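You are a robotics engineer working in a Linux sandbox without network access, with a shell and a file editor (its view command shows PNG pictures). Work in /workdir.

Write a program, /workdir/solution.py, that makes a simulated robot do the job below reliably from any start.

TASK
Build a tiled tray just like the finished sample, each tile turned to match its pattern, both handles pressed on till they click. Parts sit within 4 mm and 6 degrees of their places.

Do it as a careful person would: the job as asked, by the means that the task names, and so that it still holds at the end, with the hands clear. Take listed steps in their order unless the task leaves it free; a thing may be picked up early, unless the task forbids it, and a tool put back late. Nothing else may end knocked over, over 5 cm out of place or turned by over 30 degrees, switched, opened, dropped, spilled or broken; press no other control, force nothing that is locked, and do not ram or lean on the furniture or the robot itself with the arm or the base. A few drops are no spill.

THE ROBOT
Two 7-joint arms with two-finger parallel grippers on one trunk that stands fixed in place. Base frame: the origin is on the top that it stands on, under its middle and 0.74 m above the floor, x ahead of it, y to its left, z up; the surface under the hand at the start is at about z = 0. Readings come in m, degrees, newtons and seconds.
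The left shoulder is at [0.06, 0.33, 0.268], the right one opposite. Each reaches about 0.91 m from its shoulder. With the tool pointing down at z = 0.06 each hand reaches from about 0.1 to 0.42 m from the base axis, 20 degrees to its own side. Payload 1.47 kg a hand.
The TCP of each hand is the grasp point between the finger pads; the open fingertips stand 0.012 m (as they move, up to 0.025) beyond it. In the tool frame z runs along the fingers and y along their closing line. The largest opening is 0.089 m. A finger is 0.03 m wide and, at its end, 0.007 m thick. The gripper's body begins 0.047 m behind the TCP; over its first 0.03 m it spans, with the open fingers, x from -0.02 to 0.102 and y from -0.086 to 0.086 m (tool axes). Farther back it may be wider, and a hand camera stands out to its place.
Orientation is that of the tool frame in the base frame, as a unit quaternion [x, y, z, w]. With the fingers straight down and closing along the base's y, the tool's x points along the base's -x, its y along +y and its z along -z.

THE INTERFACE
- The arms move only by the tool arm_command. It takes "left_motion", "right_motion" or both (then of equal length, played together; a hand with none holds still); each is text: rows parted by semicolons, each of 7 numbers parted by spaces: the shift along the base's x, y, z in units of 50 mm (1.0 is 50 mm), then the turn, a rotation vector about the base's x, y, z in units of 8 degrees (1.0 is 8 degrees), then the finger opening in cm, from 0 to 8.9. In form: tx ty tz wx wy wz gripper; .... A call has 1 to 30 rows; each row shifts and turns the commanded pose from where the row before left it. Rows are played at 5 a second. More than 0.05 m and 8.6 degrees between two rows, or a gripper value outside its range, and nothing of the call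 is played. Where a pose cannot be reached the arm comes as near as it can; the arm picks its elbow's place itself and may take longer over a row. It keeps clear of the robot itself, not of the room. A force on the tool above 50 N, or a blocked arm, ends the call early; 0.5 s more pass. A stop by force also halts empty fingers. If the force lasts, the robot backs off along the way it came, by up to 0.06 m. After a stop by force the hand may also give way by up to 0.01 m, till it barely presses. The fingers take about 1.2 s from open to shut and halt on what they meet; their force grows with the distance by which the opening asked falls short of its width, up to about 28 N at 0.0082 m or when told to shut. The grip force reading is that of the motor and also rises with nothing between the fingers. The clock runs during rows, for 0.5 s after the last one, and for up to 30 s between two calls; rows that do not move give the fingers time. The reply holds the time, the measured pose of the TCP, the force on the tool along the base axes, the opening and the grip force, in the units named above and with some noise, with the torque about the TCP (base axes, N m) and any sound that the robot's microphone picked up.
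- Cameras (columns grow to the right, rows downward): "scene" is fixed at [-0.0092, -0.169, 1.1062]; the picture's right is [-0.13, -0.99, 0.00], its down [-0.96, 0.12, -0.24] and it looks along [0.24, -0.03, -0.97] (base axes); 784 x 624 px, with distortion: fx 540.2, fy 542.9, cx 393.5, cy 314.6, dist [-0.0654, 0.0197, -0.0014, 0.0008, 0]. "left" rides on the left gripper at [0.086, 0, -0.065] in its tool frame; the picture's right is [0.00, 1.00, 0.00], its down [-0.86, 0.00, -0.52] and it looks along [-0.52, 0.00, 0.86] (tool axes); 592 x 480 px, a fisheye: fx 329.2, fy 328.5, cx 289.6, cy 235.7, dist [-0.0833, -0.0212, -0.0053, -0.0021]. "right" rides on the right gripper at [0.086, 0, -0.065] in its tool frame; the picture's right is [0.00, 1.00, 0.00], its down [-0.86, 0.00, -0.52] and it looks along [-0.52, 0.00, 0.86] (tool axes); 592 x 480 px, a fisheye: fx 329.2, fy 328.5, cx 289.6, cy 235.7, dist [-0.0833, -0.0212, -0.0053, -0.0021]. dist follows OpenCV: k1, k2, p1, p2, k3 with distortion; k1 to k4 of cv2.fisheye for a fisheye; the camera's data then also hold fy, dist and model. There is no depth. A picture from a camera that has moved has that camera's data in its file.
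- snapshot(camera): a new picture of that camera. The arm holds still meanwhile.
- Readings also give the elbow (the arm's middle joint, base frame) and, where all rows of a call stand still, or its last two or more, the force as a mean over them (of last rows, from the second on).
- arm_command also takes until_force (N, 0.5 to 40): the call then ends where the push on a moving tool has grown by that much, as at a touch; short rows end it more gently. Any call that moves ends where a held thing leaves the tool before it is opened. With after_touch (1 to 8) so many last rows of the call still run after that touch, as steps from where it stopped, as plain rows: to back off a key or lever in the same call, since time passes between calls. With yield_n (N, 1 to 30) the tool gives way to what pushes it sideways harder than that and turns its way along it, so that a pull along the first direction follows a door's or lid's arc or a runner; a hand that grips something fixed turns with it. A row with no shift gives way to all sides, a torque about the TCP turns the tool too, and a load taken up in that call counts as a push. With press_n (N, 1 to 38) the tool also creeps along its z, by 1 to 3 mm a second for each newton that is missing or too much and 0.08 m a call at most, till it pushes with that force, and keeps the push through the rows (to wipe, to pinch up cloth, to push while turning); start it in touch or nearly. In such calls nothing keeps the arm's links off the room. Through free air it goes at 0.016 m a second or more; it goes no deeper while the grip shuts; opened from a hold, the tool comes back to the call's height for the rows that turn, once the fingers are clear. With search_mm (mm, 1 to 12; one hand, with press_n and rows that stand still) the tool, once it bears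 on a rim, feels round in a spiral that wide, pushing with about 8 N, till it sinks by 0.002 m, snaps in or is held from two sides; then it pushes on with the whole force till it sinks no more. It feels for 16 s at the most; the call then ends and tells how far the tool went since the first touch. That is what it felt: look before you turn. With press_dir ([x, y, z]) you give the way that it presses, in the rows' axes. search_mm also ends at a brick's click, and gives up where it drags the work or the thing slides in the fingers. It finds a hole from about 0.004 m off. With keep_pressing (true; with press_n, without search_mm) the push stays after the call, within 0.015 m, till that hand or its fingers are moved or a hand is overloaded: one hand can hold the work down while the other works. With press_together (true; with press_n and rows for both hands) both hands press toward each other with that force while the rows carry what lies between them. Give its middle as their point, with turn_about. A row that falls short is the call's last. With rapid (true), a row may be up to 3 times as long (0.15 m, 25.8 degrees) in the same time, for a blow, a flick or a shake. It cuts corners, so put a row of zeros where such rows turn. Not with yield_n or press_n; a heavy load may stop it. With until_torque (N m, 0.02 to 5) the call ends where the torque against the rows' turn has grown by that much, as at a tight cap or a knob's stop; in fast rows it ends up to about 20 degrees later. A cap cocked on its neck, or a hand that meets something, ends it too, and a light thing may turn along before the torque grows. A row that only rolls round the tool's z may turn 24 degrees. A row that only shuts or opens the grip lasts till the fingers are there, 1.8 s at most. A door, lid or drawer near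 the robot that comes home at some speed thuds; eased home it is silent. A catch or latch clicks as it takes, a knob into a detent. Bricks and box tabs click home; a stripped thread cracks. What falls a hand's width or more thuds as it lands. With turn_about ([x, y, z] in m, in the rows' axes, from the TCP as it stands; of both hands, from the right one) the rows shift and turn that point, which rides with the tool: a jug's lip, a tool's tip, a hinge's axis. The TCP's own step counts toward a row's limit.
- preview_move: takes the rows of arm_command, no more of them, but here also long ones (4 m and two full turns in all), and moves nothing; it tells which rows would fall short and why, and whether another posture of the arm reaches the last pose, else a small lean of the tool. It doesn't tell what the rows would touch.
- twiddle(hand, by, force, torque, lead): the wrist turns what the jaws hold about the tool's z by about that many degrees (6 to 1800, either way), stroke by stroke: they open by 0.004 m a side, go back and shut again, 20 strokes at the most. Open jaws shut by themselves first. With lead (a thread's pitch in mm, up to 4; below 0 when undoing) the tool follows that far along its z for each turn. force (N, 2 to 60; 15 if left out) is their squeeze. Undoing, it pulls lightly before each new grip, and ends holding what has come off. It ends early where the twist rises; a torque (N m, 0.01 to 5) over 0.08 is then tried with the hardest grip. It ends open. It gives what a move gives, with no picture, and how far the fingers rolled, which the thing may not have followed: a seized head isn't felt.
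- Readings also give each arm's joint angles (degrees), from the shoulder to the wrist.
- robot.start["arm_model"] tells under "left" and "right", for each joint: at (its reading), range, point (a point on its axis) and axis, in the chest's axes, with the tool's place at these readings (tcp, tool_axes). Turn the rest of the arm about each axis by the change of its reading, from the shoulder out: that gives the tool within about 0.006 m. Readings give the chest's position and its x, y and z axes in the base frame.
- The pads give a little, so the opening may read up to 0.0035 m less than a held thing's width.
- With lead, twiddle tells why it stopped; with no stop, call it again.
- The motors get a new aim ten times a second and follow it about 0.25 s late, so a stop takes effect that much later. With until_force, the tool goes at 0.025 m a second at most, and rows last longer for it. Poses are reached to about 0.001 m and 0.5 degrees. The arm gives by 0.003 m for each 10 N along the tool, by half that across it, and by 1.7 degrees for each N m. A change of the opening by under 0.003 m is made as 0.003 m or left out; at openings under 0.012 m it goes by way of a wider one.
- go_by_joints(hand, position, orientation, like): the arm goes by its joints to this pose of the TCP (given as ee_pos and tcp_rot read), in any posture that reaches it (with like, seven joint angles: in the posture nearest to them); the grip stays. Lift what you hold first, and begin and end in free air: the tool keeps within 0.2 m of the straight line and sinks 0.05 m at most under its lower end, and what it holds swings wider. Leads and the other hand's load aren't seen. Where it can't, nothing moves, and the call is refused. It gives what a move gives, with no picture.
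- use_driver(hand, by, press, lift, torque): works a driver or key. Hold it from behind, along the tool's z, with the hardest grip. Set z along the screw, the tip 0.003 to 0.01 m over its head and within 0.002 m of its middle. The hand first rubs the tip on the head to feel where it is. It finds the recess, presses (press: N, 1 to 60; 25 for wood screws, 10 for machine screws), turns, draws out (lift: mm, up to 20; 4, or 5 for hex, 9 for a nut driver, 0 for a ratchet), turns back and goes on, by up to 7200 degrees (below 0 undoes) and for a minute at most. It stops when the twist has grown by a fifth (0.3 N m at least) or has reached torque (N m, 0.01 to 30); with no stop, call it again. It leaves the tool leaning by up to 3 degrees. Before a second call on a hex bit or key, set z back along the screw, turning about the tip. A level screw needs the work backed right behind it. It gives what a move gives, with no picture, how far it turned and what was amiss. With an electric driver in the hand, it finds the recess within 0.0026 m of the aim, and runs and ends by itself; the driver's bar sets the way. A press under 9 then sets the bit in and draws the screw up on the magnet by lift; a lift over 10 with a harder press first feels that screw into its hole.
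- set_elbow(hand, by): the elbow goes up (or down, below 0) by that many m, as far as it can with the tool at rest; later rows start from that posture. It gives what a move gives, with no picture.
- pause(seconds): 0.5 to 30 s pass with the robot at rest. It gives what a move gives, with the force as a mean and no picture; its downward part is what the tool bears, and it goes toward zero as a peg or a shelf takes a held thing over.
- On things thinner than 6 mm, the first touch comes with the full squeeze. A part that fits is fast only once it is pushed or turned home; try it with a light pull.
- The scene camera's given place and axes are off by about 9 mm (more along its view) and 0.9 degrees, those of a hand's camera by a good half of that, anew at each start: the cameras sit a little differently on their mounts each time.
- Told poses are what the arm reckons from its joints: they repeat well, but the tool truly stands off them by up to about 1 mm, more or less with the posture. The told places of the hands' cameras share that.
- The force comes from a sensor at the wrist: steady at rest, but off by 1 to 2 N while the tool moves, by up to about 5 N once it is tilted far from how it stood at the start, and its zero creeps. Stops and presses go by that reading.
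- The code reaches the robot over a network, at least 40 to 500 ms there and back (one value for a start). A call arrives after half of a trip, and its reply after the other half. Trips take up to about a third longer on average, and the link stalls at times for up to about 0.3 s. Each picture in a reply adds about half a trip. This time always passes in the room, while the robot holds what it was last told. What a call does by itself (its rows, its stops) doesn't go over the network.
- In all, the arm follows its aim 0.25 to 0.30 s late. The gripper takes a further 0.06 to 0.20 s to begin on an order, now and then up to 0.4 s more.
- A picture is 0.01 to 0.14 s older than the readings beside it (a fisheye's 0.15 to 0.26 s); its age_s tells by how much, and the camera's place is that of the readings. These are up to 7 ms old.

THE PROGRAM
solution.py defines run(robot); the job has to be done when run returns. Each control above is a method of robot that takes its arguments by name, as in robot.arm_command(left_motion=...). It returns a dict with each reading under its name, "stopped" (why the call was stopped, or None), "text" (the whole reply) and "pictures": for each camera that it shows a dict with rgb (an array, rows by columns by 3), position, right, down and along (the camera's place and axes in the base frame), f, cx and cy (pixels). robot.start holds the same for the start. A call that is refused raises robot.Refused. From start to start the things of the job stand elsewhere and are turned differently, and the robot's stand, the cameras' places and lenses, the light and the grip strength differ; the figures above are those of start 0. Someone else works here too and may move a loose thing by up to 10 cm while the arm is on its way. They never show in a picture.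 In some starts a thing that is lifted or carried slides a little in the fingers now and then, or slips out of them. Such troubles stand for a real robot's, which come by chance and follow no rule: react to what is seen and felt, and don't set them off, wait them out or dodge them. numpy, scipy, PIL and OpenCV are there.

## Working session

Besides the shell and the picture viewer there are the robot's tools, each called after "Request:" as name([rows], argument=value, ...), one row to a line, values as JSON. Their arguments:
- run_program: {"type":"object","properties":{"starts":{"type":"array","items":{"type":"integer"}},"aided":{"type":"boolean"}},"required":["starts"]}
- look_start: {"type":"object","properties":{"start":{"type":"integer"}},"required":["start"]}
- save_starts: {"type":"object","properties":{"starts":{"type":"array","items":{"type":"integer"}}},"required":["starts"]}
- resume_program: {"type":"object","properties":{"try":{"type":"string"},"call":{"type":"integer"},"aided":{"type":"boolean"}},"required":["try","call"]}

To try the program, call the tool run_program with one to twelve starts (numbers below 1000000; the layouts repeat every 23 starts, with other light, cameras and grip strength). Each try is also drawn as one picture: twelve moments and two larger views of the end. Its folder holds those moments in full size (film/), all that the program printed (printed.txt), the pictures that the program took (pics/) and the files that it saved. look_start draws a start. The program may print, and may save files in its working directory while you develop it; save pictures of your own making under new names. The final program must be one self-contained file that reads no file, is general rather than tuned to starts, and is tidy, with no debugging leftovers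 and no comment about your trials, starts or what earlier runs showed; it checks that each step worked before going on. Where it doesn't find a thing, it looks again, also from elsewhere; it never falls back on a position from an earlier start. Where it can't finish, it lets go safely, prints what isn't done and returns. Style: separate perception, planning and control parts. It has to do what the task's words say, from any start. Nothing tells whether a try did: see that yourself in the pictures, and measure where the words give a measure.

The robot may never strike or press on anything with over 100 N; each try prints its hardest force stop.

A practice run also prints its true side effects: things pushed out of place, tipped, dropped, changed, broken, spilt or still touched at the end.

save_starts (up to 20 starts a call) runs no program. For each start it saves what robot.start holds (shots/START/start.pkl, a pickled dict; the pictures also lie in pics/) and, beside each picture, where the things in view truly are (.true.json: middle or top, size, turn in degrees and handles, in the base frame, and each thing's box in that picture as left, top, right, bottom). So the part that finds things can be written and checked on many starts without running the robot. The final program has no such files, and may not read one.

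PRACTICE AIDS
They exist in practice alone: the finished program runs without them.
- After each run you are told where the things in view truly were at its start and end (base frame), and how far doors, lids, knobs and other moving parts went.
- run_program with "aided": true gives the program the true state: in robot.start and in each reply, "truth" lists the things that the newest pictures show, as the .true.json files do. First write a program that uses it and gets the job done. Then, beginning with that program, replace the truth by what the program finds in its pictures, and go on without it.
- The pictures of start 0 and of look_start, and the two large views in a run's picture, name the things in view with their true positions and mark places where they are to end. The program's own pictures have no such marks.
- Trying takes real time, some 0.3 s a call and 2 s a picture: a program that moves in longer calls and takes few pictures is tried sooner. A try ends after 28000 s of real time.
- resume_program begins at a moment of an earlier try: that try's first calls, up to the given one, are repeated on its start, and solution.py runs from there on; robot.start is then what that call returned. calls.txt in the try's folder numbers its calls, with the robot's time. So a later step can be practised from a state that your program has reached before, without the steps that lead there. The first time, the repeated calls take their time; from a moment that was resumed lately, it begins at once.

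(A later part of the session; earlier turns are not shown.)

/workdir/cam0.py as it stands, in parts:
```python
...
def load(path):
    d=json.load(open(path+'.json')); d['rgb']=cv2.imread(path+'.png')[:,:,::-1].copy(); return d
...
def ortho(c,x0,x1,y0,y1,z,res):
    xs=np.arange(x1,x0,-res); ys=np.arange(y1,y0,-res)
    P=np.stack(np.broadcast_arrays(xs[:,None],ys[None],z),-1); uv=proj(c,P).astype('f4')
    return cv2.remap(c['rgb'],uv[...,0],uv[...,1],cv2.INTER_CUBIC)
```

```bash
cd /workdir; grep -v "^     {'hardest" runs/004_start0/printed.txt | cut -c1-260 | head -75
```

```text
move left 2.5s t 4.1 p [0.3002, 0.3993, 0.3002] e [ 0.2 -0.7  0.2] [-0.1 -0.   0.1] q [14.1, -50.1, -19.9, 142.1, -15.0, 86.3, -128.0] F [0.1, 0.2, -0.1] w 0.0888 0.1 
move right 2.1s t 7.4 p [0.3496, -0.5506, 0.2504] e [-0.4 -0.6  0.4] [0.  0.  0.3] q [-51.7, -21.9, 12.7, 134.3, 5.1, 67.2, 77.9] F [-0.4, -0.2, 0.3] w 0.0888 0.0 
move right 1.7s t 9.6 p [0.3499, -0.3004, 0.25] e [-0.1 -0.4  0. ] [-0.  -0.2  0. ] q [-30.4, -42.9, 28.7, 144.9, 19.8, 75.1, 76.2] F [-0.3, -0.1, 0.0] w 0.0888 0.0 
move right 1.9s t 12.7 p [0.3304, -0.051, 0.2] e [ 0.4 -1.   0. ] [0.1 0.3 0.1] q [-15.8, -25.7, 56.4, 135.0, 24.4, 62.3, 70.7] F [0.0, -0.3, -0.1] w 0.0888 0.0 
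move right 1.8s t 15.6 p [0.3304, -0.051, 0.2001] e [ 0.4 -1.   0.1] [0.2 0.3 0.1] q [-15.8, -25.7, 56.4, 135.0, 24.4, 62.3, 70.7] F [-0.2, -0.3, 0.0] w 0.0888 0.1 
move right 1.0s t 17.4 p [0.303, -0.0232, 0.1601] e [ 0.3714 -0.5714  0.1506] [ 0. -0. -0.] q [-24.5, -40.5, 84.6, 133.8, 11.7, 58.3, 94.2] F [-0.4, -0.1, 0.0] w 0.0888 0.0 
move right 1.4s t 20.0 p [0.3306, -0.0794, 0.1231] e [ 0.6  -1.    0.22] [-0.1  0.2  0.2] q [-29.0, -28.9, 70.9, 144.3, 35.5, 52.0, 105.5] F [-0.1, 0.3, -0.2] w 0.0888 0.0 
move right 0.8s t 21.7 p [0.3303, -0.0483, 0.0724] e [ 0.3  -1.1   0.76] [ 0.1 -0.1  0.2] q [-46.7, -23.4, 94.7, 142.8, 36.9, 41.2, 108.9] F [-0.6, -0.2, -0.4] w 0.0888 0.1 
move right 1.3s t 24.1 p [0.3284, -0.049, 0.0719] e [ 0.3799 -0.9799  0.26  ] [ 0.   0.1 -0. ] q [-47.8, -13.2, 95.7, 144.4, 22.6, 36.4, 74.5] F [-0.4, -0.3, -0.2] w 0.0888 0.0 
move right 1.3s t 26.6 p [0.3285, -0.0507, 0.0719] e [ 1.3  -0.7   0.26] [0.  0.1 0.1] q [-53.1, -5.2, 100.0, 145.2, 9.2, 34.3, 39.2] F [-0.4, -0.3, -0.2] w 0.0888 0.1 
move right 1.5s t 29.1 p [0.3288, -0.0521, 0.0718] e [ 0.7799 -0.1201  0.16  ] [-0.  -0.   0.2] q [-58.0, -2.9, 104.4, 145.5, 5.0, 33.9, -3.0] F [-0.3, -0.2, 0.1] w 0.0888 0.0 
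move right 1.3s t 31.5 p [0.33, -0.0528, 0.0716] e [ 0.   -0.   -0.04] [-0. -0.  0.] q [-60.9, -2.8, 107.1, 145.5, 4.7, 33.8, -47.7] F [-0.4, -0.1, -0.2] w 0.0888 0.1 
move right 1.6s t 33.9 p [0.3319, -0.0528, 0.072] e [-0.0799 -0.8201  0.36  ] [-0.  -0.   0.1] q [-63.0, -2.9, 109.0, 145.2, 5.0, 33.9, -93.3] F [-0.5, -0.1, -0.2] w 0.0888 0.1 
move right 1.2s t 36.0 p [0.3332, -0.0518, 0.0718] e [ 0.5689 -0.8423  0.16  ] [ 0.1  0.1 -0. ] q [-64.8, -3.5, 110.8, 144.9, 6.0, 34.0, -118.8] F [-0.6, -0.4, 0.2] w 0.0888 0.0 
move right 1.2s t 38.2 p [0.3575, -0.0771, 0.1608] e [0.1286 0.2714 0.8506] [0.2 0.  0.2] q [-75.2, 12.5, 102.6, 134.3, 20.5, 59.3, -118.7] F [-0.6, -0.7, -0.4] w 0.0888 0.1 
move right 1.3s t 40.6 p [0.3294, -0.0888, 0.1005] e [-0.6    0.262  0.541] [-0.3 -0.2  0.1] q [-95.3, 23.2, 126.1, 163.1, 27.6, 16.4, -85.3] F [-0.8, -0.1, -0.1] w 0.0888 0.0 
move right 1.5s t 43.5 p [0.3707, -0.0104, 0.1133] e [ 0.1943 -0.9057  0.9406] [-0.1 -0.1 -0.1] q [-104.3, -16.7, 148.2, 116.9, 9.2, 63.3, -6.2] F [-0.2, -0.7, -0.3] w 0.0888 0.0 
move right 1.4s t 46.1 p [0.3451, -0.0509, 0.2046] e [ 0.5135 -0.9     1.5121] [ 0.1  0.3 -0.1] q [-101.3, 21.4, 152.5, 142.7, -29.3, 50.0, 70.0] F [-0.6, 0.1, -0.3] w 0.0888 0.1 
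move right 2.0s t 49.8 p [0.3307, -0.0111, 0.1007] e [ 0.7   -0.162  0.741] [0.2 0.3 0. ] q [-90.6, -24.0, 145.6, 113.0, -4.2, 72.6, 146.3] F [-0.2, -0.4, 0.2] w 0.0888 0.1 
move right 0.9s t 51.5 p [0.2852, -0.0192, 0.0596] e [0.2    0.0271 1.3125] [0.1 0.  0.2] q [-85.9, -16.0, 144.7, 129.9, -2.0, 54.9, 149.7] F [-0.4, -0.5, 0.1] w 0.0888 0.0 
move right 1.0s t 53.3 p [0.3702, -0.0197, 0.0593] e [ 0.2    -0.4729  1.0125] [0.  0.1 0.1] q [-96.3, -24.6, 145.3, 119.3, 0.4, 56.3, 139.1] F [-0.3, -0.4, -0.3] w 0.0888 0.1 
move right 1.0s t 55.1 p [0.3665, 0.0667, 0.0595] e [ 0.5    -0.0729  1.2125] [0.  0.1 0.1] q [-97.4, -35.4, 150.0, 101.4, 5.5, 64.7, 141.4] F [-0.4, -0.3, 0.1] w 0.0888 0.1 
move right 2.4s t 59.5 p [0.3702, -0.4289, 0.2019] e [0.2 1.1 1.9] [ 0.2 -0.2  0.2] q [-131.2, 51.8, 124.7, 143.9, -41.5, 76.0, 108.7] F [-0.5, -0.3, -0.2] w 0.0888 0.1 
move right 1.4s t 62.1 p [0.3703, -0.3914, 0.1809] e [0.3    0.0087 0.9538] [-0.   0.   0.2] q [-126.9, 32.1, 139.9, 149.6, -50.8, 76.8, 131.0] F [0.0, -0.5, -0.4] w 0.0888 0.2 
move right 1.2s t 64.3 p [0.3697, -0.4482, 0.107] e [-0.3 -0.2  1.2] [ 0.1 -0.2  0.2] q [-130.4, 43.2, 108.8, 151.0, -49.8, 57.7, 106.6] F [-0.3, -0.6, 0.0] w 0.0888 0.1 
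move right 1.9s t 67.8 p [0.2868, -0.3121, 0.0761] e [0.8  0.7  1.54] [-0.  -0.2  0.2] q [-144.4, 42.2, 138.7, 173.9, -37.4, 46.8, 119.9] F [-0.2, -0.5, -0.3] w 0.0888 0.1 
move right 1.3s t 70.2 p [0.2868, -0.331, 0.0774] e [0.8    0.2822 1.515 ] [ 0.  -0.1 -0.3] q [-162.8, 37.6, 139.0, 173.5, -7.7, 42.4, 79.9] F [-0.3, -0.4, 0.1] w 0.0888 0.1 
move right 1.5s t 73.0 p [0.2917, -0.3286, 0.0776] e [1.1255 0.0411 1.715 ] [ 0.3  0.  -0.1] q [-135.4, 27.0, 125.5, 159.9, -15.9, 55.6, 37.9] F [-0.1, -0.4, 0.2] w 0.0888 0.0 
move right 1.4s t 75.7 p [0.35, -0.6002, 0.2023] e [ 0.  -0.2  2.3] [ 0.3  0.2 -0. ] q [-148.9, 33.2, 114.2, 132.2, -32.6, 66.9, 13.6] F [0.1, -0.3, 0.0] w 0.0888 0.1 
move right 1.0s t 77.4 p [0.3638, -0.6196, 0.0811] e [0.2181 0.4    1.3105] [ 0.   0.1 -0.1] q [-135.1, 39.5, 85.9, 141.5, -52.5, 40.0, -10.0] F [-0.8, 0.0, -0.1] w 0.0888 0.0 
move right 1.4s t 80.2 p [0.3768, -0.613, 0.0747] e [0.8    0.0718 1.6   ] [ 0.1 -0.2 -0. ] q [-115.2, 22.9, 73.0, 135.9, -33.5, 42.1, 42.6] F [-0.4, -0.5, 0.1] w 0.0888 0.0 
move right 1.2s t 82.5 p [0.3811, -0.6461, 0.0778] e [1.1    0.4807 1.2147] [0.2 0.1 0.3] q [-103.9, 39.0, 59.5, 112.7, -18.1, 65.6, 54.5] F [-0.3, -0.2, 0.1] w 0.0888 0.0 
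move right 1.3s t 84.9 p [0.4211, -0.7913, 0.1274] e [1.1    1.1774 2.504 ] [-0.1 -0.1  0. ] q [-90.1, 27.6, 46.1, 111.5, -52.0, 43.4, 77.3] F [-0.1, -0.5, -0.1] w 0.0888 0.1 
move right 1.0s t 86.8 p [0.4211, -0.8015, 0.0648] e [1.1 0.5 1.7] [ 0.2 -0.1 -0.2] q [-90.0, 46.1, 47.5, 94.5, -38.8, 57.4, 60.7] F [-0.5, -0.1, -0.2] w 0.0888 0.1 
move right 1.4s t 89.4 p [0.4373, -0.8231, 0.088] e [0.9179 0.6462 1.5612] [ 0.2  0.1 -0.1] q [-81.9, 57.4, 51.2, 70.3, -42.2, 80.8, 8.5] F [-0.3, -0.3, 0.2] w 0.0888 0.2 
move right 1.9s t 92.8 p [0.4201, -0.8298, 0.0963] e [25.8322 24.7695  2.1244] [-2.6  1.1  4. ] q [-88.8, 53.0, 46.3, 75.5, -22.1, 71.8, 70.6] F [20.1, 34.3, 3.7] w 0.0888 0.0 
move right 1.2s t 95.1 p [0.2309, -0.7471, 0.1271] e [0.9 0.9 1.3] [0.2 0.1 0.1] q [-137.4, 13.8, 71.3, 128.9, -17.6, 48.2, 35.3] F [0.0, -0.3, 0.0] w 0.0888 0.0 
move right 1.6s t 98.0 p [0.2291, -0.7799, 0.1083] e [-0.9    17.136   4.4918] [-1.2  0.3  0.1] q [-112.6, 43.4, 51.9, 92.8, -20.4, 85.1, 34.8] F [-0.3, -0.3, -0.1] w 0.0888 0.0 stopped in row 5 (right hand): the arm was blocked (hand on something outside); th
     {'the right wrist leant on something, up to 46 N': '', 'hardest press of base, trunk or arm so far': '45 N', 'stops so far': 1, 'stopped in row 5 (right hand)': 'the arm was blocked (hand on something outside); the commanded pose is now the measured one'}
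move right 1.6s t 100.8 p [0.1934, -0.7518, 0.118] e [ 0.6916 -0.2697 -0.3027] [ 0.1 -0.  -0.2] q [-132.6, 11.7, 55.9, 128.4, 4.9, 49.2, 69.9] F [-0.3, -0.4, -0.2] w 0.0888 0.1 
move right 1.9s t 104.3 p [0.4498, -0.7015, 0.1505] e [-0.2 -1.5  0.5] [-0.1 -0.1  0. ] q [-93.5, 29.3, 57.6, 106.7, -28.5, 59.8, 65.7] F [-0.1, -0.3, -0.2] w 0.0888 0.2 
move right 2.3s t 107.8 p [0.5011, -0.6613, 0.041] e [ 1.1 -1.3  1. ] [-0.1 -0.1  0. ] q [-78.7, 41.6, 47.5, 106.8, -40.0, 49.6, 78.9] F [-0.2, -0.3, -0.2] w 0.0888 0.0 
move right 2.3s t 112.0 p [0.5008, -0.6613, 0.0126] e [ 0.8 -1.3 12.6] [ 0.1 -0.1 -0.2] q [-76.5, 44.3, 44.3, 106.6, -42.0, 46.8, 80.1] F [-0.2, -0.2, 0.2] w 0.0888 0.4 stopped in row 17 (right hand): the force on the tool changed by as much as was asked; the 
move right 1.2s t 113.5 p [0.5009, -0.6613, 0.0127] e [0.1 0.  0.1] [-0.2  0.   0.2] q [-76.5, 44.3, 44.3, 106.7, -42.0, 46.7, 80.1] F [-0.2, -0.5, 0.1] w 0.0888 0.2 
move right 1.2s t 115.7 p [0.5001, -0.6598, 0.0401] e [0.1 0.2 0.1] [-0.1 -0.1  0. ] q [-78.0, 40.9, 46.4, 107.3, -39.0, 48.9, 78.4] F [0.1, -0.5, -0.1] w 0.05 0.0 
move right 1.7s t 118.7 p [0.5001, -0.6601, 0.0233] e [ 0.1 -0.1 23.3] [ 0.1 -0.1 -0.2] q [-76.6, 42.5, 44.5, 107.2, -40.1, 47.2, 79.1] F [-0.3, -0.2, 0.7] w 0.05 0.4 stopped in row 11 (right hand): the force on the tool changed by as much as was asked; the co
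move right 1.2s t 120.2 p [0.5001, -0.6601, 0.0233] e [0. 0. 0.] [-0.  -0.   0.2] q [-76.6, 42.5, 44.5, 107.2, -40.1, 47.2, 79.1] F [-0.4, -0.3, 0.5] w 0.05 0.0 
move right 1.2s t 122.4 p [0.4996, -0.6596, 0.0401] e [-0.4  0.4  0.1] [-0.5  0.   0.5] q [-77.3, 40.3, 45.6, 107.6, -38.7, 48.5, 78.0] F [-0.2, -0.7, -0.2] w 0.0159 0.1 
move right 1.5s t 125.0 p [0.4994, -0.6596, 0.0257] e [-0.6  0.4 25.7] [-0.4  0.1  0.5] q [-76.1, 41.7, 44.0, 107.5, -39.7, 47.0, 78.6] F [-0.4, -0.5, 0.4] w 0.0159 0.0 stopped in row 10 (right hand): the force on the tool changed by as much as was asked; the 
move right 1.2s t 126.5 p [0.4995, -0.6596, 0.0257] e [0.1 0.  0. ] [-0.1  0.1 -0. ] q [-76.1, 41.7, 44.0, 107.5, -39.7, 47.0, 78.6] F [-0.4, -0.5, 0.3] w 0.0159 0.1 
move right 1.3s t 128.7 p [0.5002, -0.6598, 0.04] e [0.2 0.2 0. ] [-0. -0.  0.] q [-76.9, 40.3, 45.1, 107.2, -37.7, 48.5, 77.7] F [-0.3, -0.5, -0.4] w 0.0 22.7 
move right 1.9s t 131.5 p [0.5004, -0.6602, 0.0247] e [ 0.4 -0.2 24.7] [-0. -0.  0.] q [-75.6, 41.8, 43.3, 107.1, -38.7, 47.0, 78.2] F [-0.4, -0.3, 0.4] w 0.0 22.3 stopped in row 11 (right hand): the force on the tool changed by as much as was asked; the comma
move right 1.0s t 133.1 p [0.5002, -0.6602, 0.0247] e [-0.2  0.   0. ] [0. 0. 0.] q [-75.6, 41.8, 43.3, 107.1, -38.7, 47.0, 78.2] F [-0.3, -0.2, 0.0] w 0.0 23.0 
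move right 1.1s t 134.2 p [0.4997, -0.6593, 0.0995] e [-0.3  0.7 -0.5] [-0.  -0.2 -0.1] q [-80.0, 34.0, 49.7, 106.4, -31.6, 54.4, 74.1] F [-0.4, -0.2, -0.1] w 0.0 22.7 
move right 1.6s t 136.5 p [0.3696, -0.4296, 0.0999] e [-0.4  0.4 -0.1] [ 0.1  0.1 -0.2] q [-74.2, -27.1, 59.1, 154.5, 33.3, 45.6, 47.2] F [-0.5, -0.4, 0.0] w 0.0 22.3 
move right 0.8s t 137.7 p [0.3694, -0.4292, 0.05] e [-0.6  0.8  0. ] [ 0.1  0.2 -0.2] q [-84.8, -15.6, 72.1, 157.0, 29.4, 31.5, 51.1] F [-0.1, -0.2, -0.1] w 0.0 22.4 
move right 2.1s t 140.7 p [0.3697, -0.4298, 0.0324] e [-0.3  0.2 22.4] [-0.   0.2 -0.2] q [-95.1, -9.4, 81.6, 157.8, 22.1, 25.4, 56.4] F [-1.0, -0.4, 1.8] w 0.0 22.4 stopped in row 12 (right hand): the force on the tool changed by as much as was asked; the com
move right 1.6s t 142.2 p [0.3697, -0.4298, 0.0324] e [0. 0. 0.] [0. 0. 0.] q [-95.0, -9.4, 81.6, 157.8, 22.1, 25.3, 56.4] F [-0.5, -0.5, 0.0] w 0.0 22.2 
move right 0.9s t 143.3 p [0.3699, -0.4299, 0.1003] e [-0.1  0.1  0.3] [-0.1 -0.2  0. ] q [-73.5, -26.8, 58.4, 154.6, 32.7, 45.1, 47.7] F [-0.1, -0.6, 0.1] w 0.0 22.7 
move right 1.9s t 146.1 p [0.3702, -0.0515, 0.0997] e [ 0.2  0.5 -0.3] [-0.2  0.   0. ] q [-53.0, -42.3, 90.7, 134.1, 51.8, 58.7, 94.5] F [-0.5, -0.4, -0.2] w 0.0 22.6 
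move right 0.9s t 147.3 p [0.37, -0.0518, 0.0496] e [ 0.   0.2 -0.4] [0. 0. 0.] q [-59.9, -43.4, 101.4, 135.2, 58.3, 52.4, 91.1] F [0.0, -0.1, 0.1] w 0.0 22.2 
move right 1.5s t 149.4 p [0.37, -0.0516, 0.041] e [ 0.   0.4 31. ] [0. 0. 0.] q [-61.2, -43.9, 103.3, 135.1, 59.6, 51.5, 90.4] F [-0.6, -0.5, -0.2] w 0.0 22.6 stopped in row 7 (right hand): the force on the tool changed by as much as was asked; the commanded 
move right 1.5s t 150.9 p [0.3699, -0.0516, 0.041] e [-0.1  0.   0. ] [0. 0. 0.] q [-61.2, -43.8, 103.3, 135.2, 59.6, 51.5, 90.4] F [-0.8, -0.3, -0.1] w 0.0 22.4 
move right 0.8s t 152.1 p [0.3697, -0.052, 0.1003] e [-0.3  0.   0.3] [ 0.1 -0.1  0.1] q [-52.6, -41.5, 90.5, 134.5, 51.4, 58.1, 94.7] F [-0.1, -0.1, -0.3] w 0.0 22.6 
move right 0.8s t 153.3 p [0.3699, -0.1006, 0.15] e [-0.1 -0.6  0. ] [ 0.2 -0.2 -0.2] q [-43.7, -41.3, 73.9, 138.3, 45.2, 63.8, 91.6] F [0.0, -0.6, 0.5] w 0.06 0.0 
joints right 1.4s t 155.7 p [0.3699, -0.0996, 0.1496] e [-0.1  0.4 -0.4] [ 0.   0.2 -0.2] q [28.0, -9.7, 8.4, 141.2, 2.0, 48.5, 125.2] F [-0.6, -0.6, 0.1] w 0.0888 0.0 
joints right 0.6s t 156.7 p [0.3703, -0.1202, 0.1499] e [ 0.3 -0.2 -0.1] [ 0.1  0.1 -0.2] q [26.8, -12.1, 7.1, 143.5, 2.1, 48.5, 122.5] F [-0.6, -0.5, -0.2] w 0.0888 0.0 
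joints right 3.4s t 162.8 p [0.3697, -0.12, 0.15] e [-0.3  0.   0. ] [0.1 0.  0.1] q [50.9, -12.6, -16.6, 143.5, -4.6, 48.6, -142.4] F [-0.4, -0.2, -0.2] w 0.0888 0.1 
joints right 3.9s t 168.9 p [0.2998, -0.6, 0.1496] e [-0.2  0.  -0.4] [-0.2 -0.2  0.2] q [-62.7, -15.3, 14.2, 146.2, 5.0, 48.5, 127.5] F [-0.5, 0.0, -0.3] w 0.0888 0.0 
```

View /workdir/runs/004_start0/film.png

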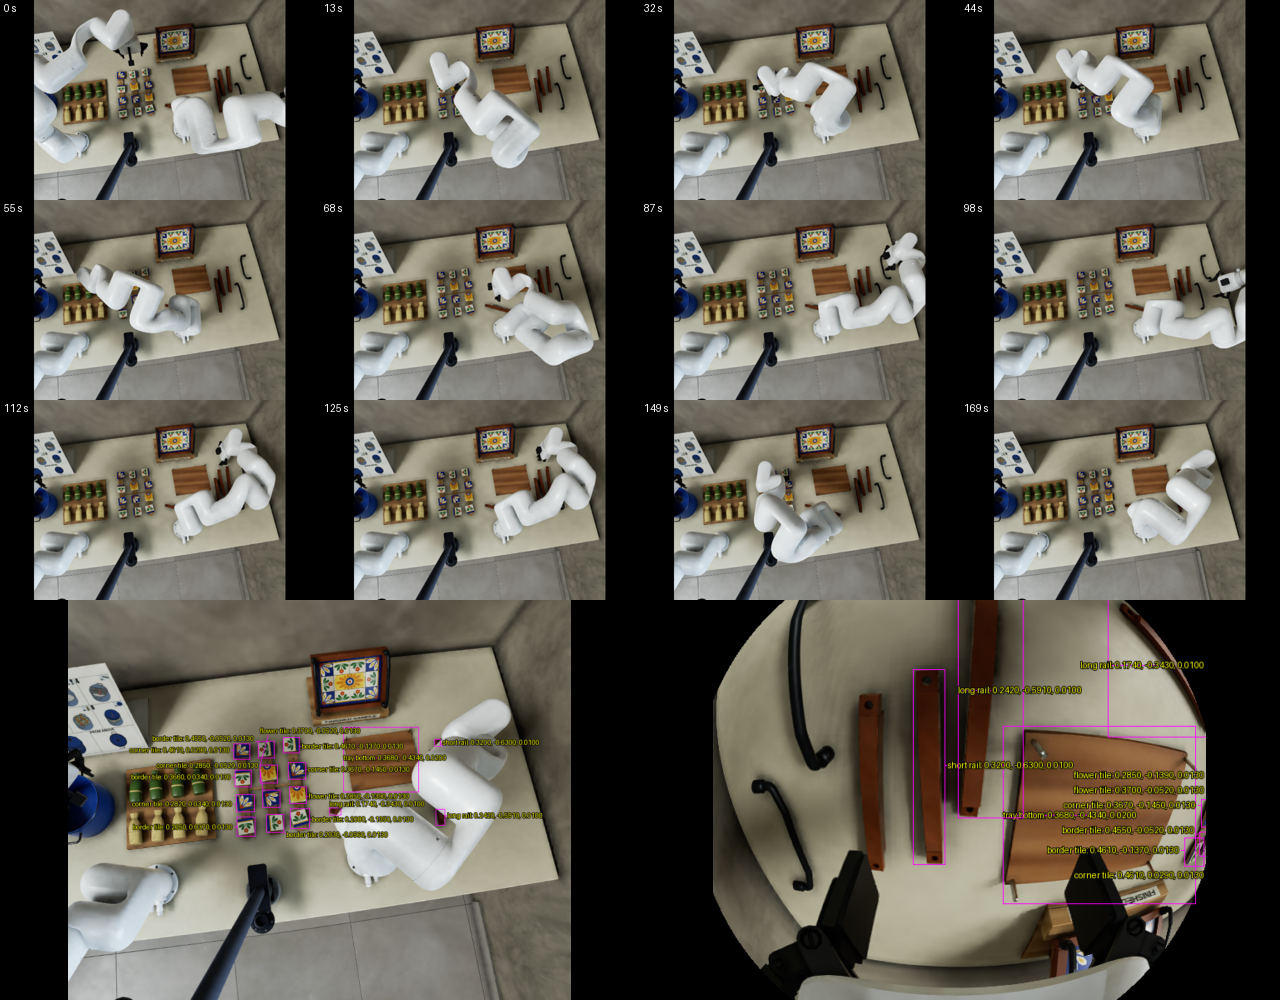

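```bash
cd /workdir; ls runs/004_start0/*.pkl; cat > t2.py <<'E'
import pickle, numpy as np
from scipy.spatial.transform import Rotation as Rot
np.set_printoptions(precision=2,suppress=True,linewidth=160)
L=pickle.load(open('runs/004_start0/log.pkl','rb')); S=pickle.load(open('shots/0/start.pkl','rb'))
m=S['arm_model']['right']; chest=np.array([0,0,.268])
def fk(q):
    R=np.eye(3);t=np.zeros(3);ax=[];pt=[]
    for i in range(7):
        a=np.array(m['axis'][i]);p=np.array(m['point'][i])+chest
        ax.append(R@a);pt.append(R@p+t)
        Ri=Rot.from_rotvec(a/np.linalg.norm(a)*(q[i]-np.radians(m['at'][i]))).as_matrix()
        t=t+R@(p-Ri@p);R=R@Ri
    P=R@(np.array(m['tcp'])+chest)+t; M=R@np.array(m['tool_axes']).T
    ax=np.array(ax);J=np.vstack([np.cross(ax,P-np.array(pt)).T,ax.T])
    return P,M,J
prev=None
for e in L:
    if e[0]=='snap' or e[1]!='right': continue
    st=e[4];q=np.radians(st['right_joint angles']);P,M,J=fk(q)
    s='fk err %s'%((P-st['right_ee_pos'])*1000)
    if prev is not None and e[0]=='move':
        qq=prev.copy();P0,M0,_=fk(qq);w=Rot.from_matrix(M@M0.T).as_rotvec()
        for k in range(1,41):
            Pt=P0+(P-P0)*k/40;Mt=Rot.from_rotvec(w*k/40).as_matrix()@M0
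            for it in range(2):
                p,r,J=fk(qq);qq=qq+np.linalg.pinv(J)@np.r_[Pt-p,Rot.from_matrix(Mt@r.T).as_rotvec()]
        s+='  pred err %s  q %s'%(np.degrees(qq-q),np.degrees(q))
    prev=q;print(s)
E
python3 t2.py | head -42; cat > t3.py <<'E'
from cam0 import *
import glob
fs=sorted(glob.glob('runs/004_start0/pics/*_right.png'));print([f[-13:-10] for f in fs])
ims=[]
for f,p in zip(fs[15:18],[(0.285,-0.052),(0.37,-0.052),(0.366,0.034)]):
    c=load(f[:-4]); ims.append(ortho(c,p[0]-.035,p[0]+.035,p[1]-.035,p[1]+.035,.017,.0001)[:700,:700,::-1])
cv2.imwrite('view/a.png',np.hstack(ims))
E
python3 t3.py
```

```text
runs/004_start0/log.pkl
fk err [-0.32 -0.09  0.2 ]
fk err [-0.09 -0.1   0.12]  pred err [ 1.6   0.56 -1.17  0.08 -0.95 -0.38  0.96]  q [-30.4 -42.9  28.7 144.9  19.8  75.1  76.2]
fk err [-0.25 -0.16  0.04]  pred err [-0.36 -0.23  0.29 -0.02  0.27  0.11 -0.22]  q [-15.8 -25.7  56.4 135.   24.4  62.3  70.7]
fk err [-0.25 -0.16 -0.06]  pred err [-0.  0.  0. -0. -0. -0.  0.]  q [-15.8 -25.7  56.4 135.   24.4  62.3  70.7]
fk err [-0.14  0.    0.18]  pred err [-0.13 -0.81 -0.01 -0.04  0.89  0.16 -0.73]  q [-24.5 -40.5  84.6 133.8  11.7  58.3  94.2]
fk err [-0.25  0.26  0.29]  pred err [-0.23 -0.3   0.19 -0.04  0.33  0.18 -0.25]  q [-29.  -28.9  70.9 144.3  35.5  52.  105.5]
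fk err [0.27 0.03 0.08]  pred err [-0.04  0.3   0.04  0.04 -0.38 -0.17  0.27]  q [-46.7 -23.4  94.7 142.8  36.9  41.2 108.9]
fk err [ 0.18 -0.28  0.23]  pred err [-0.14  0.43  0.1   0.05 -0.68 -0.16  0.5 ]  q [-47.8 -13.2  95.7 144.4  22.6  36.4  74.5]
fk err [0.01 0.16 0.07]  pred err [-0.73  0.38  0.67  0.02 -0.67 -0.06  0.5 ]  q [-53.1  -5.2 100.  145.2   9.2  34.3  39.2]
fk err [0.11 0.09 0.04]  pred err [-1.72  0.31  1.67  0.01 -0.58 -0.03  0.43]  q [-58.   -2.9 104.4 145.5   5.   33.9  -3. ]
fk err [-0.12 -0.08 -0.33]  pred err [-2.    0.29  1.95  0.01 -0.55 -0.02  0.4 ]  q [-60.9  -2.8 107.1 145.5   4.7  33.8 -47.7]
fk err [-0.07  0.4   0.05]  pred err [-2.34  0.31  2.29  0.01 -0.59 -0.03  0.44]  q [-63.   -2.9 109.  145.2   5.   33.9 -93.3]
fk err [-0.26 -0.02 -0.15]  pred err [-1.04  0.16  1.02  0.01 -0.31 -0.02  0.23]  q [ -64.8   -3.5  110.8  144.9    6.    34.  -118.8]
fk err [ 0.75 -0.09  0.45]  pred err [ 2.56  3.35 -2.03  0.24 -3.63 -1.04  2.93]  q [ -75.2   12.5  102.6  134.3   20.5   59.3 -118.7]
fk err [0.55 0.23 0.07]  pred err [-0.04 -0.02  0.05 -0.01  0.08  0.01 -0.06]  q [-95.3  23.2 126.1 163.1  27.6  16.4 -85.3]
fk err [-0.23 -0.24 -0.61]  pred err [-3.12  0.52  3.36  0.03 -1.14 -0.15  0.88]  q [-104.3  -16.7  148.2  116.9    9.2   63.3   -6.2]
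fk err [0.35 0.07 0.27]  pred err [-4.35 -0.69  4.02  0.18  1.98 -0.77 -1.52]  q [-101.3   21.4  152.5  142.7  -29.3   50.    70. ]
fk err [-0.36  0.31 -0.15]  pred err [-11.96   2.42  13.26  -0.13  -5.18   0.59   4.23]  q [-90.6 -24.  145.6 113.   -4.2  72.6 146.3]
fk err [ 0.43 -0.36 -0.04]  pred err [-1.7   0.32  1.73 -0.01 -0.67  0.02  0.53]  q [-85.9 -16.  144.7 129.9  -2.   54.9 149.7]
fk err [ 0.21  0.02 -0.12]  pred err [ 1.26 -0.38 -1.35 -0.    0.8   0.01 -0.6 ]  q [-96.3 -24.6 145.3 119.3   0.4  56.3 139.1]
fk err [-0.25  0.3  -0.21]  pred err [ 0.05 -0.02 -0.06 -0.    0.04  0.   -0.03]  q [-97.4 -35.4 150.  101.4   5.5  64.7 141.4]
fk err [ 0.33  0.27 -0.16]  pred err [-0.26 -0.28  0.13  0.04  0.23 -0.22 -0.21]  q [-131.2   51.8  124.7  143.9  -41.5   76.   108.7]
fk err [-0.01  0.22 -0.07]  pred err [ 0.37  0.16 -0.3  -0.02 -0.15  0.18  0.13]  q [-126.9   32.1  139.9  149.6  -50.8   76.8  131. ]
fk err [0.25 0.01 0.32]  pred err [ 0.32  0.58 -0.23 -0.07 -0.5   0.45  0.37]  q [-130.4   43.2  108.8  151.   -49.8   57.7  106.6]
fk err [-0.28  0.44 -0.12]  pred err [ 10.39   7.21 -12.33  -1.39 -11.66   7.18   8.46]  q [-144.4   42.2  138.7  173.9  -37.4   46.8  119.9]
fk err [-0.14  0.34  0.18]  pred err [ 14.43  11.65 -21.25  -1.48 -25.13   5.64  17.8 ]  q [-162.8   37.6  139.   173.5   -7.7   42.4   79.9]
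fk err [-0.05 -0.2  -0.03]  pred err [-3.56 -1.96  3.97  0.15  2.96 -0.61 -2.44]  q [-135.4   27.   125.5  159.9  -15.9   55.6   37.9]
fk err [ 0.01 -0.12 -0.26]  pred err [-0.05 -0.06  0.03  0.01  0.06 -0.03 -0.05]  q [-148.9   33.2  114.2  132.2  -32.6   66.9   13.6]
fk err [0.53 0.11 0.42]  pred err [ 0.01 -0.12 -0.02  0.02  0.13 -0.09 -0.08]  q [-135.1   39.5   85.9  141.5  -52.5   40.   -10. ]
fk err [-0.36 -0.68  0.26]  pred err [-0.83  1.26  0.93 -0.17 -1.66  0.7   1.18]  q [-115.2   22.9   73.   135.9  -33.5   42.1   42.6]
fk err [0.08 0.02 0.04]  pred err [-0.24  0.27  0.32 -0.02 -0.34  0.09  0.25]  q [-103.9   39.    59.5  112.7  -18.1   65.6   54.5]
fk err [ 0.17 -0.33  0.36]  pred err [ 0.45 -0.23 -0.56  0.04  0.37 -0.23 -0.2 ]  q [-90.1  27.6  46.1 111.5 -52.   43.4  77.3]
fk err [ 0.42  0.5  -0.28]  pred err [-0.  0.  0. -0. -0.  0.  0.]  q [-90.   46.1  47.5  94.5 -38.8  57.4  60.7]
fk err [-0.57  0.15 -0.42]  pred err [-0.31  0.35  0.73 -0.06 -0.64  0.29  0.26]  q [-81.9  57.4  51.2  70.3 -42.2  80.8   8.5]
fk err [-0.84 -0.69 -0.16]  pred err [ 0.13 -0.12 -0.25  0.01  0.23 -0.06 -0.12]  q [-88.8  53.   46.3  75.5 -22.1  71.8  70.6]
fk err [ 0.01 -0.17 -0.04]  pred err [ 1.68 -1.14 -1.86  0.09  1.57 -0.33 -1.16]  q [-137.4   13.8   71.3  128.9  -17.6   48.2   35.3]
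fk err [ 0.34 -0.38  0.04]  pred err [-0.91  0.85  1.45 -0.08 -1.08  0.36  0.77]  q [-112.6   43.4   51.9   92.8  -20.4   85.1   34.8]
fk err [0.22 0.06 0.28]  pred err [ 0.09 -0.03 -0.1  -0.    0.04  0.   -0.03]  q [-132.6   11.7   55.9  128.4    4.9   49.2   69.9]
fk err [-0.2   0.17 -0.37]  pred err [ 0.06 -0.05 -0.08  0.01  0.06 -0.02 -0.04]  q [-93.5  29.3  57.6 106.7 -28.5  59.8  65.7]
fk err [0.2  0.06 0.38]  pred err [-0.02  0.01  0.02 -0.   -0.02  0.01  0.01]  q [-78.7  41.6  47.5 106.8 -40.   49.6  78.9]
fk err [ 0.07 -0.16  0.19]  pred err [-0.43  0.32  0.56 -0.06 -0.57  0.28  0.32]  q [-76.5  44.3  44.3 106.6 -42.   46.8  80.1]
fk err [-0.01  0.51 -0.29]  pred err [-0.01  0.01  0.02 -0.   -0.02  0.01  0.01]  q [-76.5  44.3  44.3 106.7 -42.   46.7  80.1]
['000', '009', '012', '014', '016', '019', '021', '023', '026', '028', '031', '033', '036', '038', '041', '043', '045', '048', '052', '054', '057', '059', '062', '065', '068', '070', '072', '075', '077', '080', '082', '085', '087']
```

View /workdir/view/a.png

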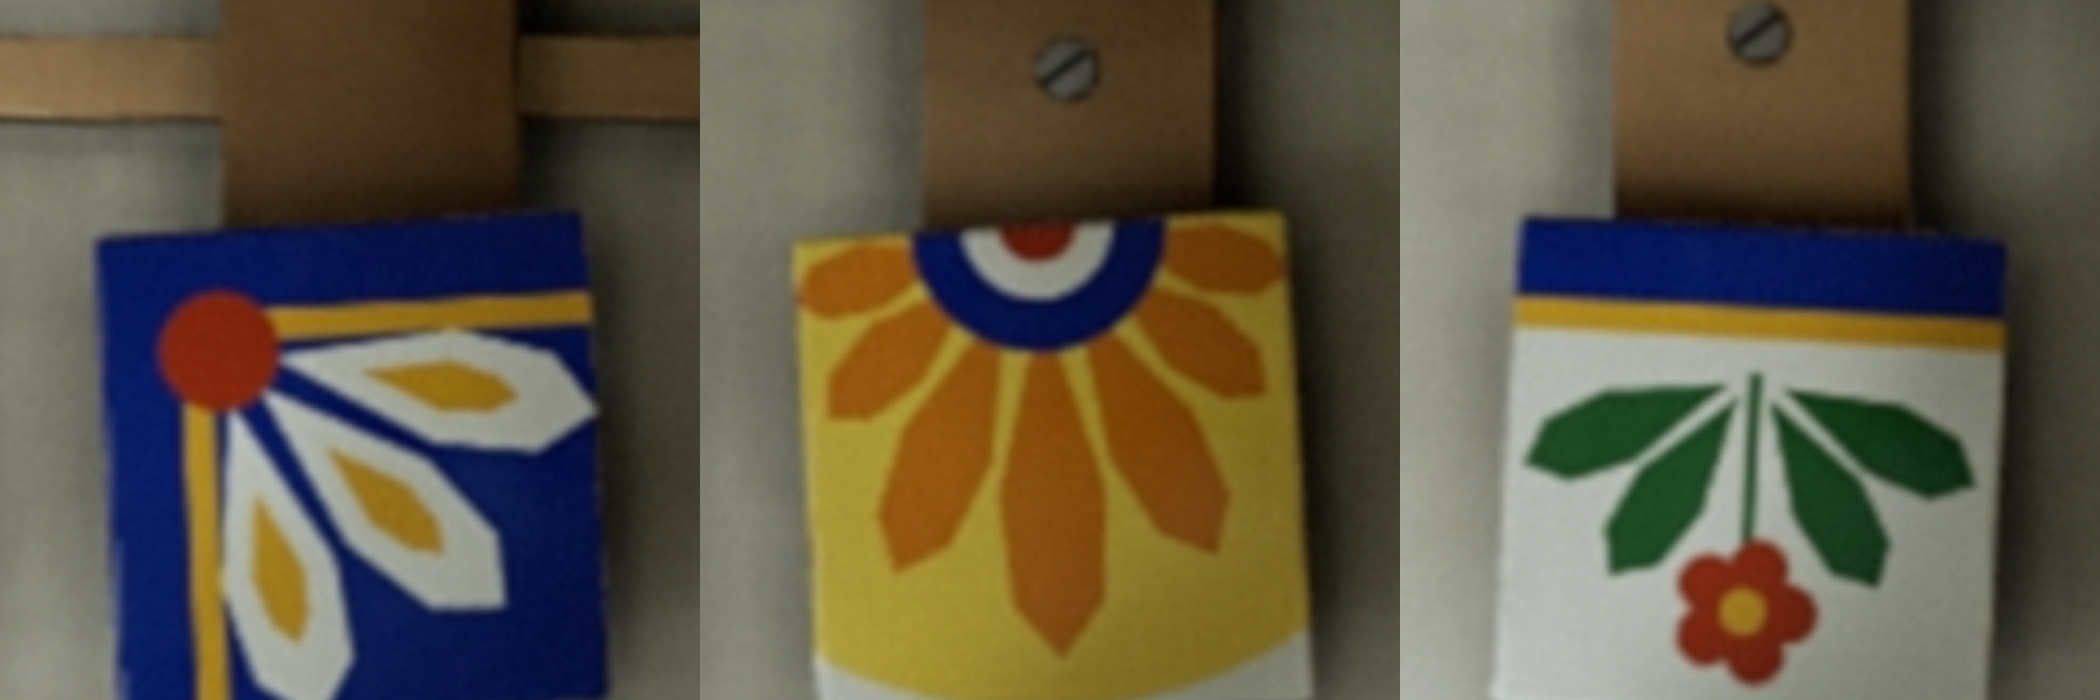

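```bash
cd /workdir; cat > t4.py <<'E'
import pickle, numpy as np
from scipy.spatial.transform import Rotation as Rot
np.set_printoptions(precision=2,suppress=True,linewidth=160)
L=pickle.load(open('runs/004_start0/log.pkl','rb'))
def mount(st,h,c):
    M=Rot.from_quat(st[h+'_tcp_rot']).as_matrix()
    return M.T@(c['position']-st[h+'_ee_pos'])*1000, Rot.from_matrix(M.T@np.array([c['right'],c['down'],c['along']]).T).as_euler('zxy',degrees=True)
for a,b in list(zip(L,L[1:]))[:30]:
    if b[0]=='snap': print(*mount(a[4],'right',b[2]),b[2]['age_s'])
for s in range(23):
    S=pickle.load(open(f'shots/{s}/start.pkl','rb'))
    for h in('left','right'):
        c=S['pictures'][h]; print(s,*mount(S,h,c),c['f'],c['fy'],c['cx'],c['cy'],c['dist'].tolist(),c['rgb'].shape,c['model'], end=' | ' if h=='left' else '\n') if h=='right' else print(s,*mount(S,h,c),end=' | ')
E
python3 t4.py; cat > t5.py <<'E'
import pickle, cv2, numpy as np
for h in ('left','right'):
    ims=[]
    for s in range(23):
        d=pickle.load(open(f'shots/{s}/start.pkl','rb'))
        im=cv2.resize(d['pictures'][h]['rgb'][:,:,::-1],(355,288),interpolation=cv2.INTER_AREA)
        cv2.putText(im,str(s),(5,25),0,.8,(0,255,255),2);ims.append(im)
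    ims.append(ims[0]*0)
    cv2.imwrite(f'view/{h}.jpg',np.vstack([np.hstack(ims[i:i+6]) for i in range(0,24,6)]))
E
python3 t5.py
```

```text
[ 84.79   1.75 -65.59] [ 89.98  -0.05 -31.25] 0.234
[ 86.09   2.42 -64.87] [ 90.05   0.04 -31.13] 0.234
[ 85.8    2.45 -64.72] [ 89.99   0.01 -31.17] 0.233
[ 84.59   1.56 -64.96] [ 89.95   0.06 -31.15] 0.224
[ 83.67  -0.33 -64.57] [ 90.01   0.01 -31.14] 0.218
[ 84.86  -2.   -64.6 ] [ 90.02   0.03 -31.17] 0.219
[ 86.6  -2.3 -64.5] [ 90.04   0.02 -31.13] 0.243
[ 88.32  -1.51 -64.8 ] [ 89.98  -0.04 -31.08] 0.234
[ 88.85  -0.1  -64.99] [ 90.07   0.09 -31.19] 0.236
[ 87.92  -1.54 -63.72] [ 90.06   0.02 -31.22] 0.237
[ 86.55  -1.97 -64.59] [ 89.91   0.02 -31.1 ] 0.215
[ 84.93  -1.96 -64.47] [ 89.96  -0.03 -31.08] 0.225
[ 83.72  -0.4  -65.54] [ 89.97  -0.06 -31.12] 0.215
0 [ 85.5  -0.5 -64. ] [ 89.96  -0.06 -31.11] | 0 [ 88.9   0.1 -64.8] [ 89.98  -0.02 -31.15] 329.2 328.5 289.6 235.7 [-0.0833, -0.0212, -0.0053, -0.0021] (480, 592, 3) fisheye
1 [ 85.7   0.5 -64.6] [ 90.07  -0.02 -31.06] | 1 [ 86.8   -1.63 -64.9 ] [ 90.1    0.03 -31.09] 329.2 328.5 289.6 235.7 [-0.0833, -0.0212, -0.0053, -0.0021] (480, 592, 3) fisheye
2 [ 86.36  -0.8  -64.06] [ 90.01  -0.05 -31.14] | 2 [ 87.5    1.62 -64.8 ] [ 89.97  -0.1  -31.09] 329.2 328.5 289.6 235.7 [-0.0833, -0.0212, -0.0053, -0.0021] (480, 592, 3) fisheye
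3 [ 86.7    0.07 -64.4 ] [ 90.04  -0.07 -31.02] | 3 [ 84.2    0.33 -64.9 ] [ 89.97  -0.07 -31.06] 329.2 328.5 289.6 235.7 [-0.0833, -0.0212, -0.0053, -0.0021] (480, 592, 3) fisheye
4 [ 86.    1.  -64.4] [ 90.02   0.   -31.05] | 4 [ 85.6   -2.27 -64.8 ] [ 89.92  -0.05 -31.08] 329.2 328.5 289.6 235.7 [-0.0833, -0.0212, -0.0053, -0.0021] (480, 592, 3) fisheye
5 [ 85.9  -0.1 -64.4] [ 89.95  -0.06 -31.15] | 5 [ 88.2   0.9 -64.8] [ 89.9   -0.07 -31.18] 329.2 328.5 289.6 235.7 [-0.0833, -0.0212, -0.0053, -0.0021] (480, 592, 3) fisheye
6 [ 86.34   0.6  -64.55] [ 89.96   0.   -31.1 ] | 6 [ 85.3   -1.03 -64.9 ] [ 89.97   0.02 -31.14] 329.2 328.5 289.6 235.7 [-0.0833, -0.0212, -0.0053, -0.0021] (480, 592, 3) fisheye
7 [ 86.33  -0.5  -64.03] [ 89.92  -0.09 -31.17] | 7 [ 88.2   -0.28 -65.  ] [ 89.87  -0.04 -31.07] 329.2 328.5 289.6 235.7 [-0.0833, -0.0212, -0.0053, -0.0021] (480, 592, 3) fisheye
8 [ 86.93  -0.33 -64.33] [ 90.01  -0.09 -31.15] | 8 [ 84.7    0.76 -64.8 ] [ 90.02  -0.01 -31.17] 329.2 328.5 289.6 235.7 [-0.0833, -0.0212, -0.0053, -0.0021] (480, 592, 3) fisheye
9 [ 86.8   0.7 -64.4] [ 90.01   0.14 -31.13] | 9 [ 84.8   -0.77 -65.1 ] [ 89.91   0.06 -31.09] 329.2 328.5 289.6 235.7 [-0.0833, -0.0212, -0.0053, -0.0021] (480, 592, 3) fisheye
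10 [ 85.77  -0.3  -64.37] [ 90.03   0.   -31.11] | 10 [ 88.2   0.6 -64.8] [ 90.04   0.01 -31.16] 329.2 328.5 289.6 235.7 [-0.0833, -0.0212, -0.0053, -0.0021] (480, 592, 3) fisheye
11 [ 85.4  -0.4 -64. ] [ 90.09  -0.09 -31.08] | 11 [ 88.8   -0.18 -64.7 ] [ 90.02  -0.09 -31.11] 329.2 328.5 289.6 235.7 [-0.0833, -0.0212, -0.0053, -0.0021] (480, 592, 3) fisheye
12 [ 85.5  -0.6 -64.3] [ 90.06   0.03 -31.22] | 12 [ 88.2    0.22 -64.7 ] [ 90.08   0.15 -31.2 ] 329.2 328.5 289.6 235.7 [-0.0833, -0.0212, -0.0053, -0.0021] (480, 592, 3) fisheye
13 [ 86.3   -0.77 -64.1 ] [ 89.86  -0.04 -31.08] | 13 [ 86.86   1.85 -64.27] [ 89.95   0.07 -31.07] 329.2 328.5 289.6 235.7 [-0.0833, -0.0212, -0.0053, -0.0021] (480, 592, 3) fisheye
14 [ 86.4  -0.6 -64.2] [ 90.03   0.11 -31.06] | 14 [ 87.08   1.91 -64.67] [ 89.94   0.1  -31.12] 329.2 328.5 289.6 235.7 [-0.0833, -0.0212, -0.0053, -0.0021] (480, 592, 3) fisheye
15 [ 86.4   0.9 -64.1] [ 90.02   0.03 -31.18] | 15 [ 85.8  -1.5 -64.7] [ 90.03   0.02 -31.12] 329.2 328.5 289.6 235.7 [-0.0833, -0.0212, -0.0053, -0.0021] (480, 592, 3) fisheye
16 [ 86.67  -0.7  -64.18] [ 90.05   0.08 -31.15] | 16 [ 86.2    2.44 -64.7 ] [ 90.14   0.01 -31.22] 329.2 328.5 289.6 235.7 [-0.0833, -0.0212, -0.0053, -0.0021] (480, 592, 3) fisheye
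17 [ 86.7   0.7 -64.4] [ 90.01  -0.01 -31.09] | 17 [ 84.43  -0.37 -64.73] [ 89.96  -0.01 -31.18] 329.2 328.5 289.6 235.7 [-0.0833, -0.0212, -0.0053, -0.0021] (480, 592, 3) fisheye
18 [ 85.9   0.5 -64.4] [ 89.98   0.1  -31.18] | 18 [ 86.4  -2.2 -64.9] [ 90.03   0.02 -31.25] 329.2 328.5 289.6 235.7 [-0.0833, -0.0212, -0.0053, -0.0021] (480, 592, 3) fisheye
19 [ 85.54  -0.33 -64.34] [ 90.09   0.02 -31.16] | 19 [ 87.9  -0.6 -64.5] [ 90.07   0.03 -31.17] 329.2 328.5 289.6 235.7 [-0.0833, -0.0212, -0.0053, -0.0021] (480, 592, 3) fisheye
20 [ 86.7   0.8 -63.9] [ 89.9   -0.04 -31.2 ] | 20 [ 85.   -1.6 -64.8] [ 89.94  -0.07 -31.16] 329.2 328.5 289.6 235.7 [-0.0833, -0.0212, -0.0053, -0.0021] (480, 592, 3) fisheye
21 [ 87.17  -0.6  -64.37] [ 90.01   0.01 -31.19] | 21 [ 85.6    1.93 -64.7 ] [ 89.99  -0.03 -31.21] 329.2 328.5 289.6 235.7 [-0.0833, -0.0212, -0.0053, -0.0021] (480, 592, 3) fisheye
22 [ 87.    0.3 -64.3] [ 90.05  -0.05 -31.12] | 22 [ 84.3  -0.3 -64.7] [ 90.02  -0.05 -31.14] 329.2 328.5 289.6 235.7 [-0.0833, -0.0212, -0.0053, -0.0021] (480, 592, 3) fisheye
```

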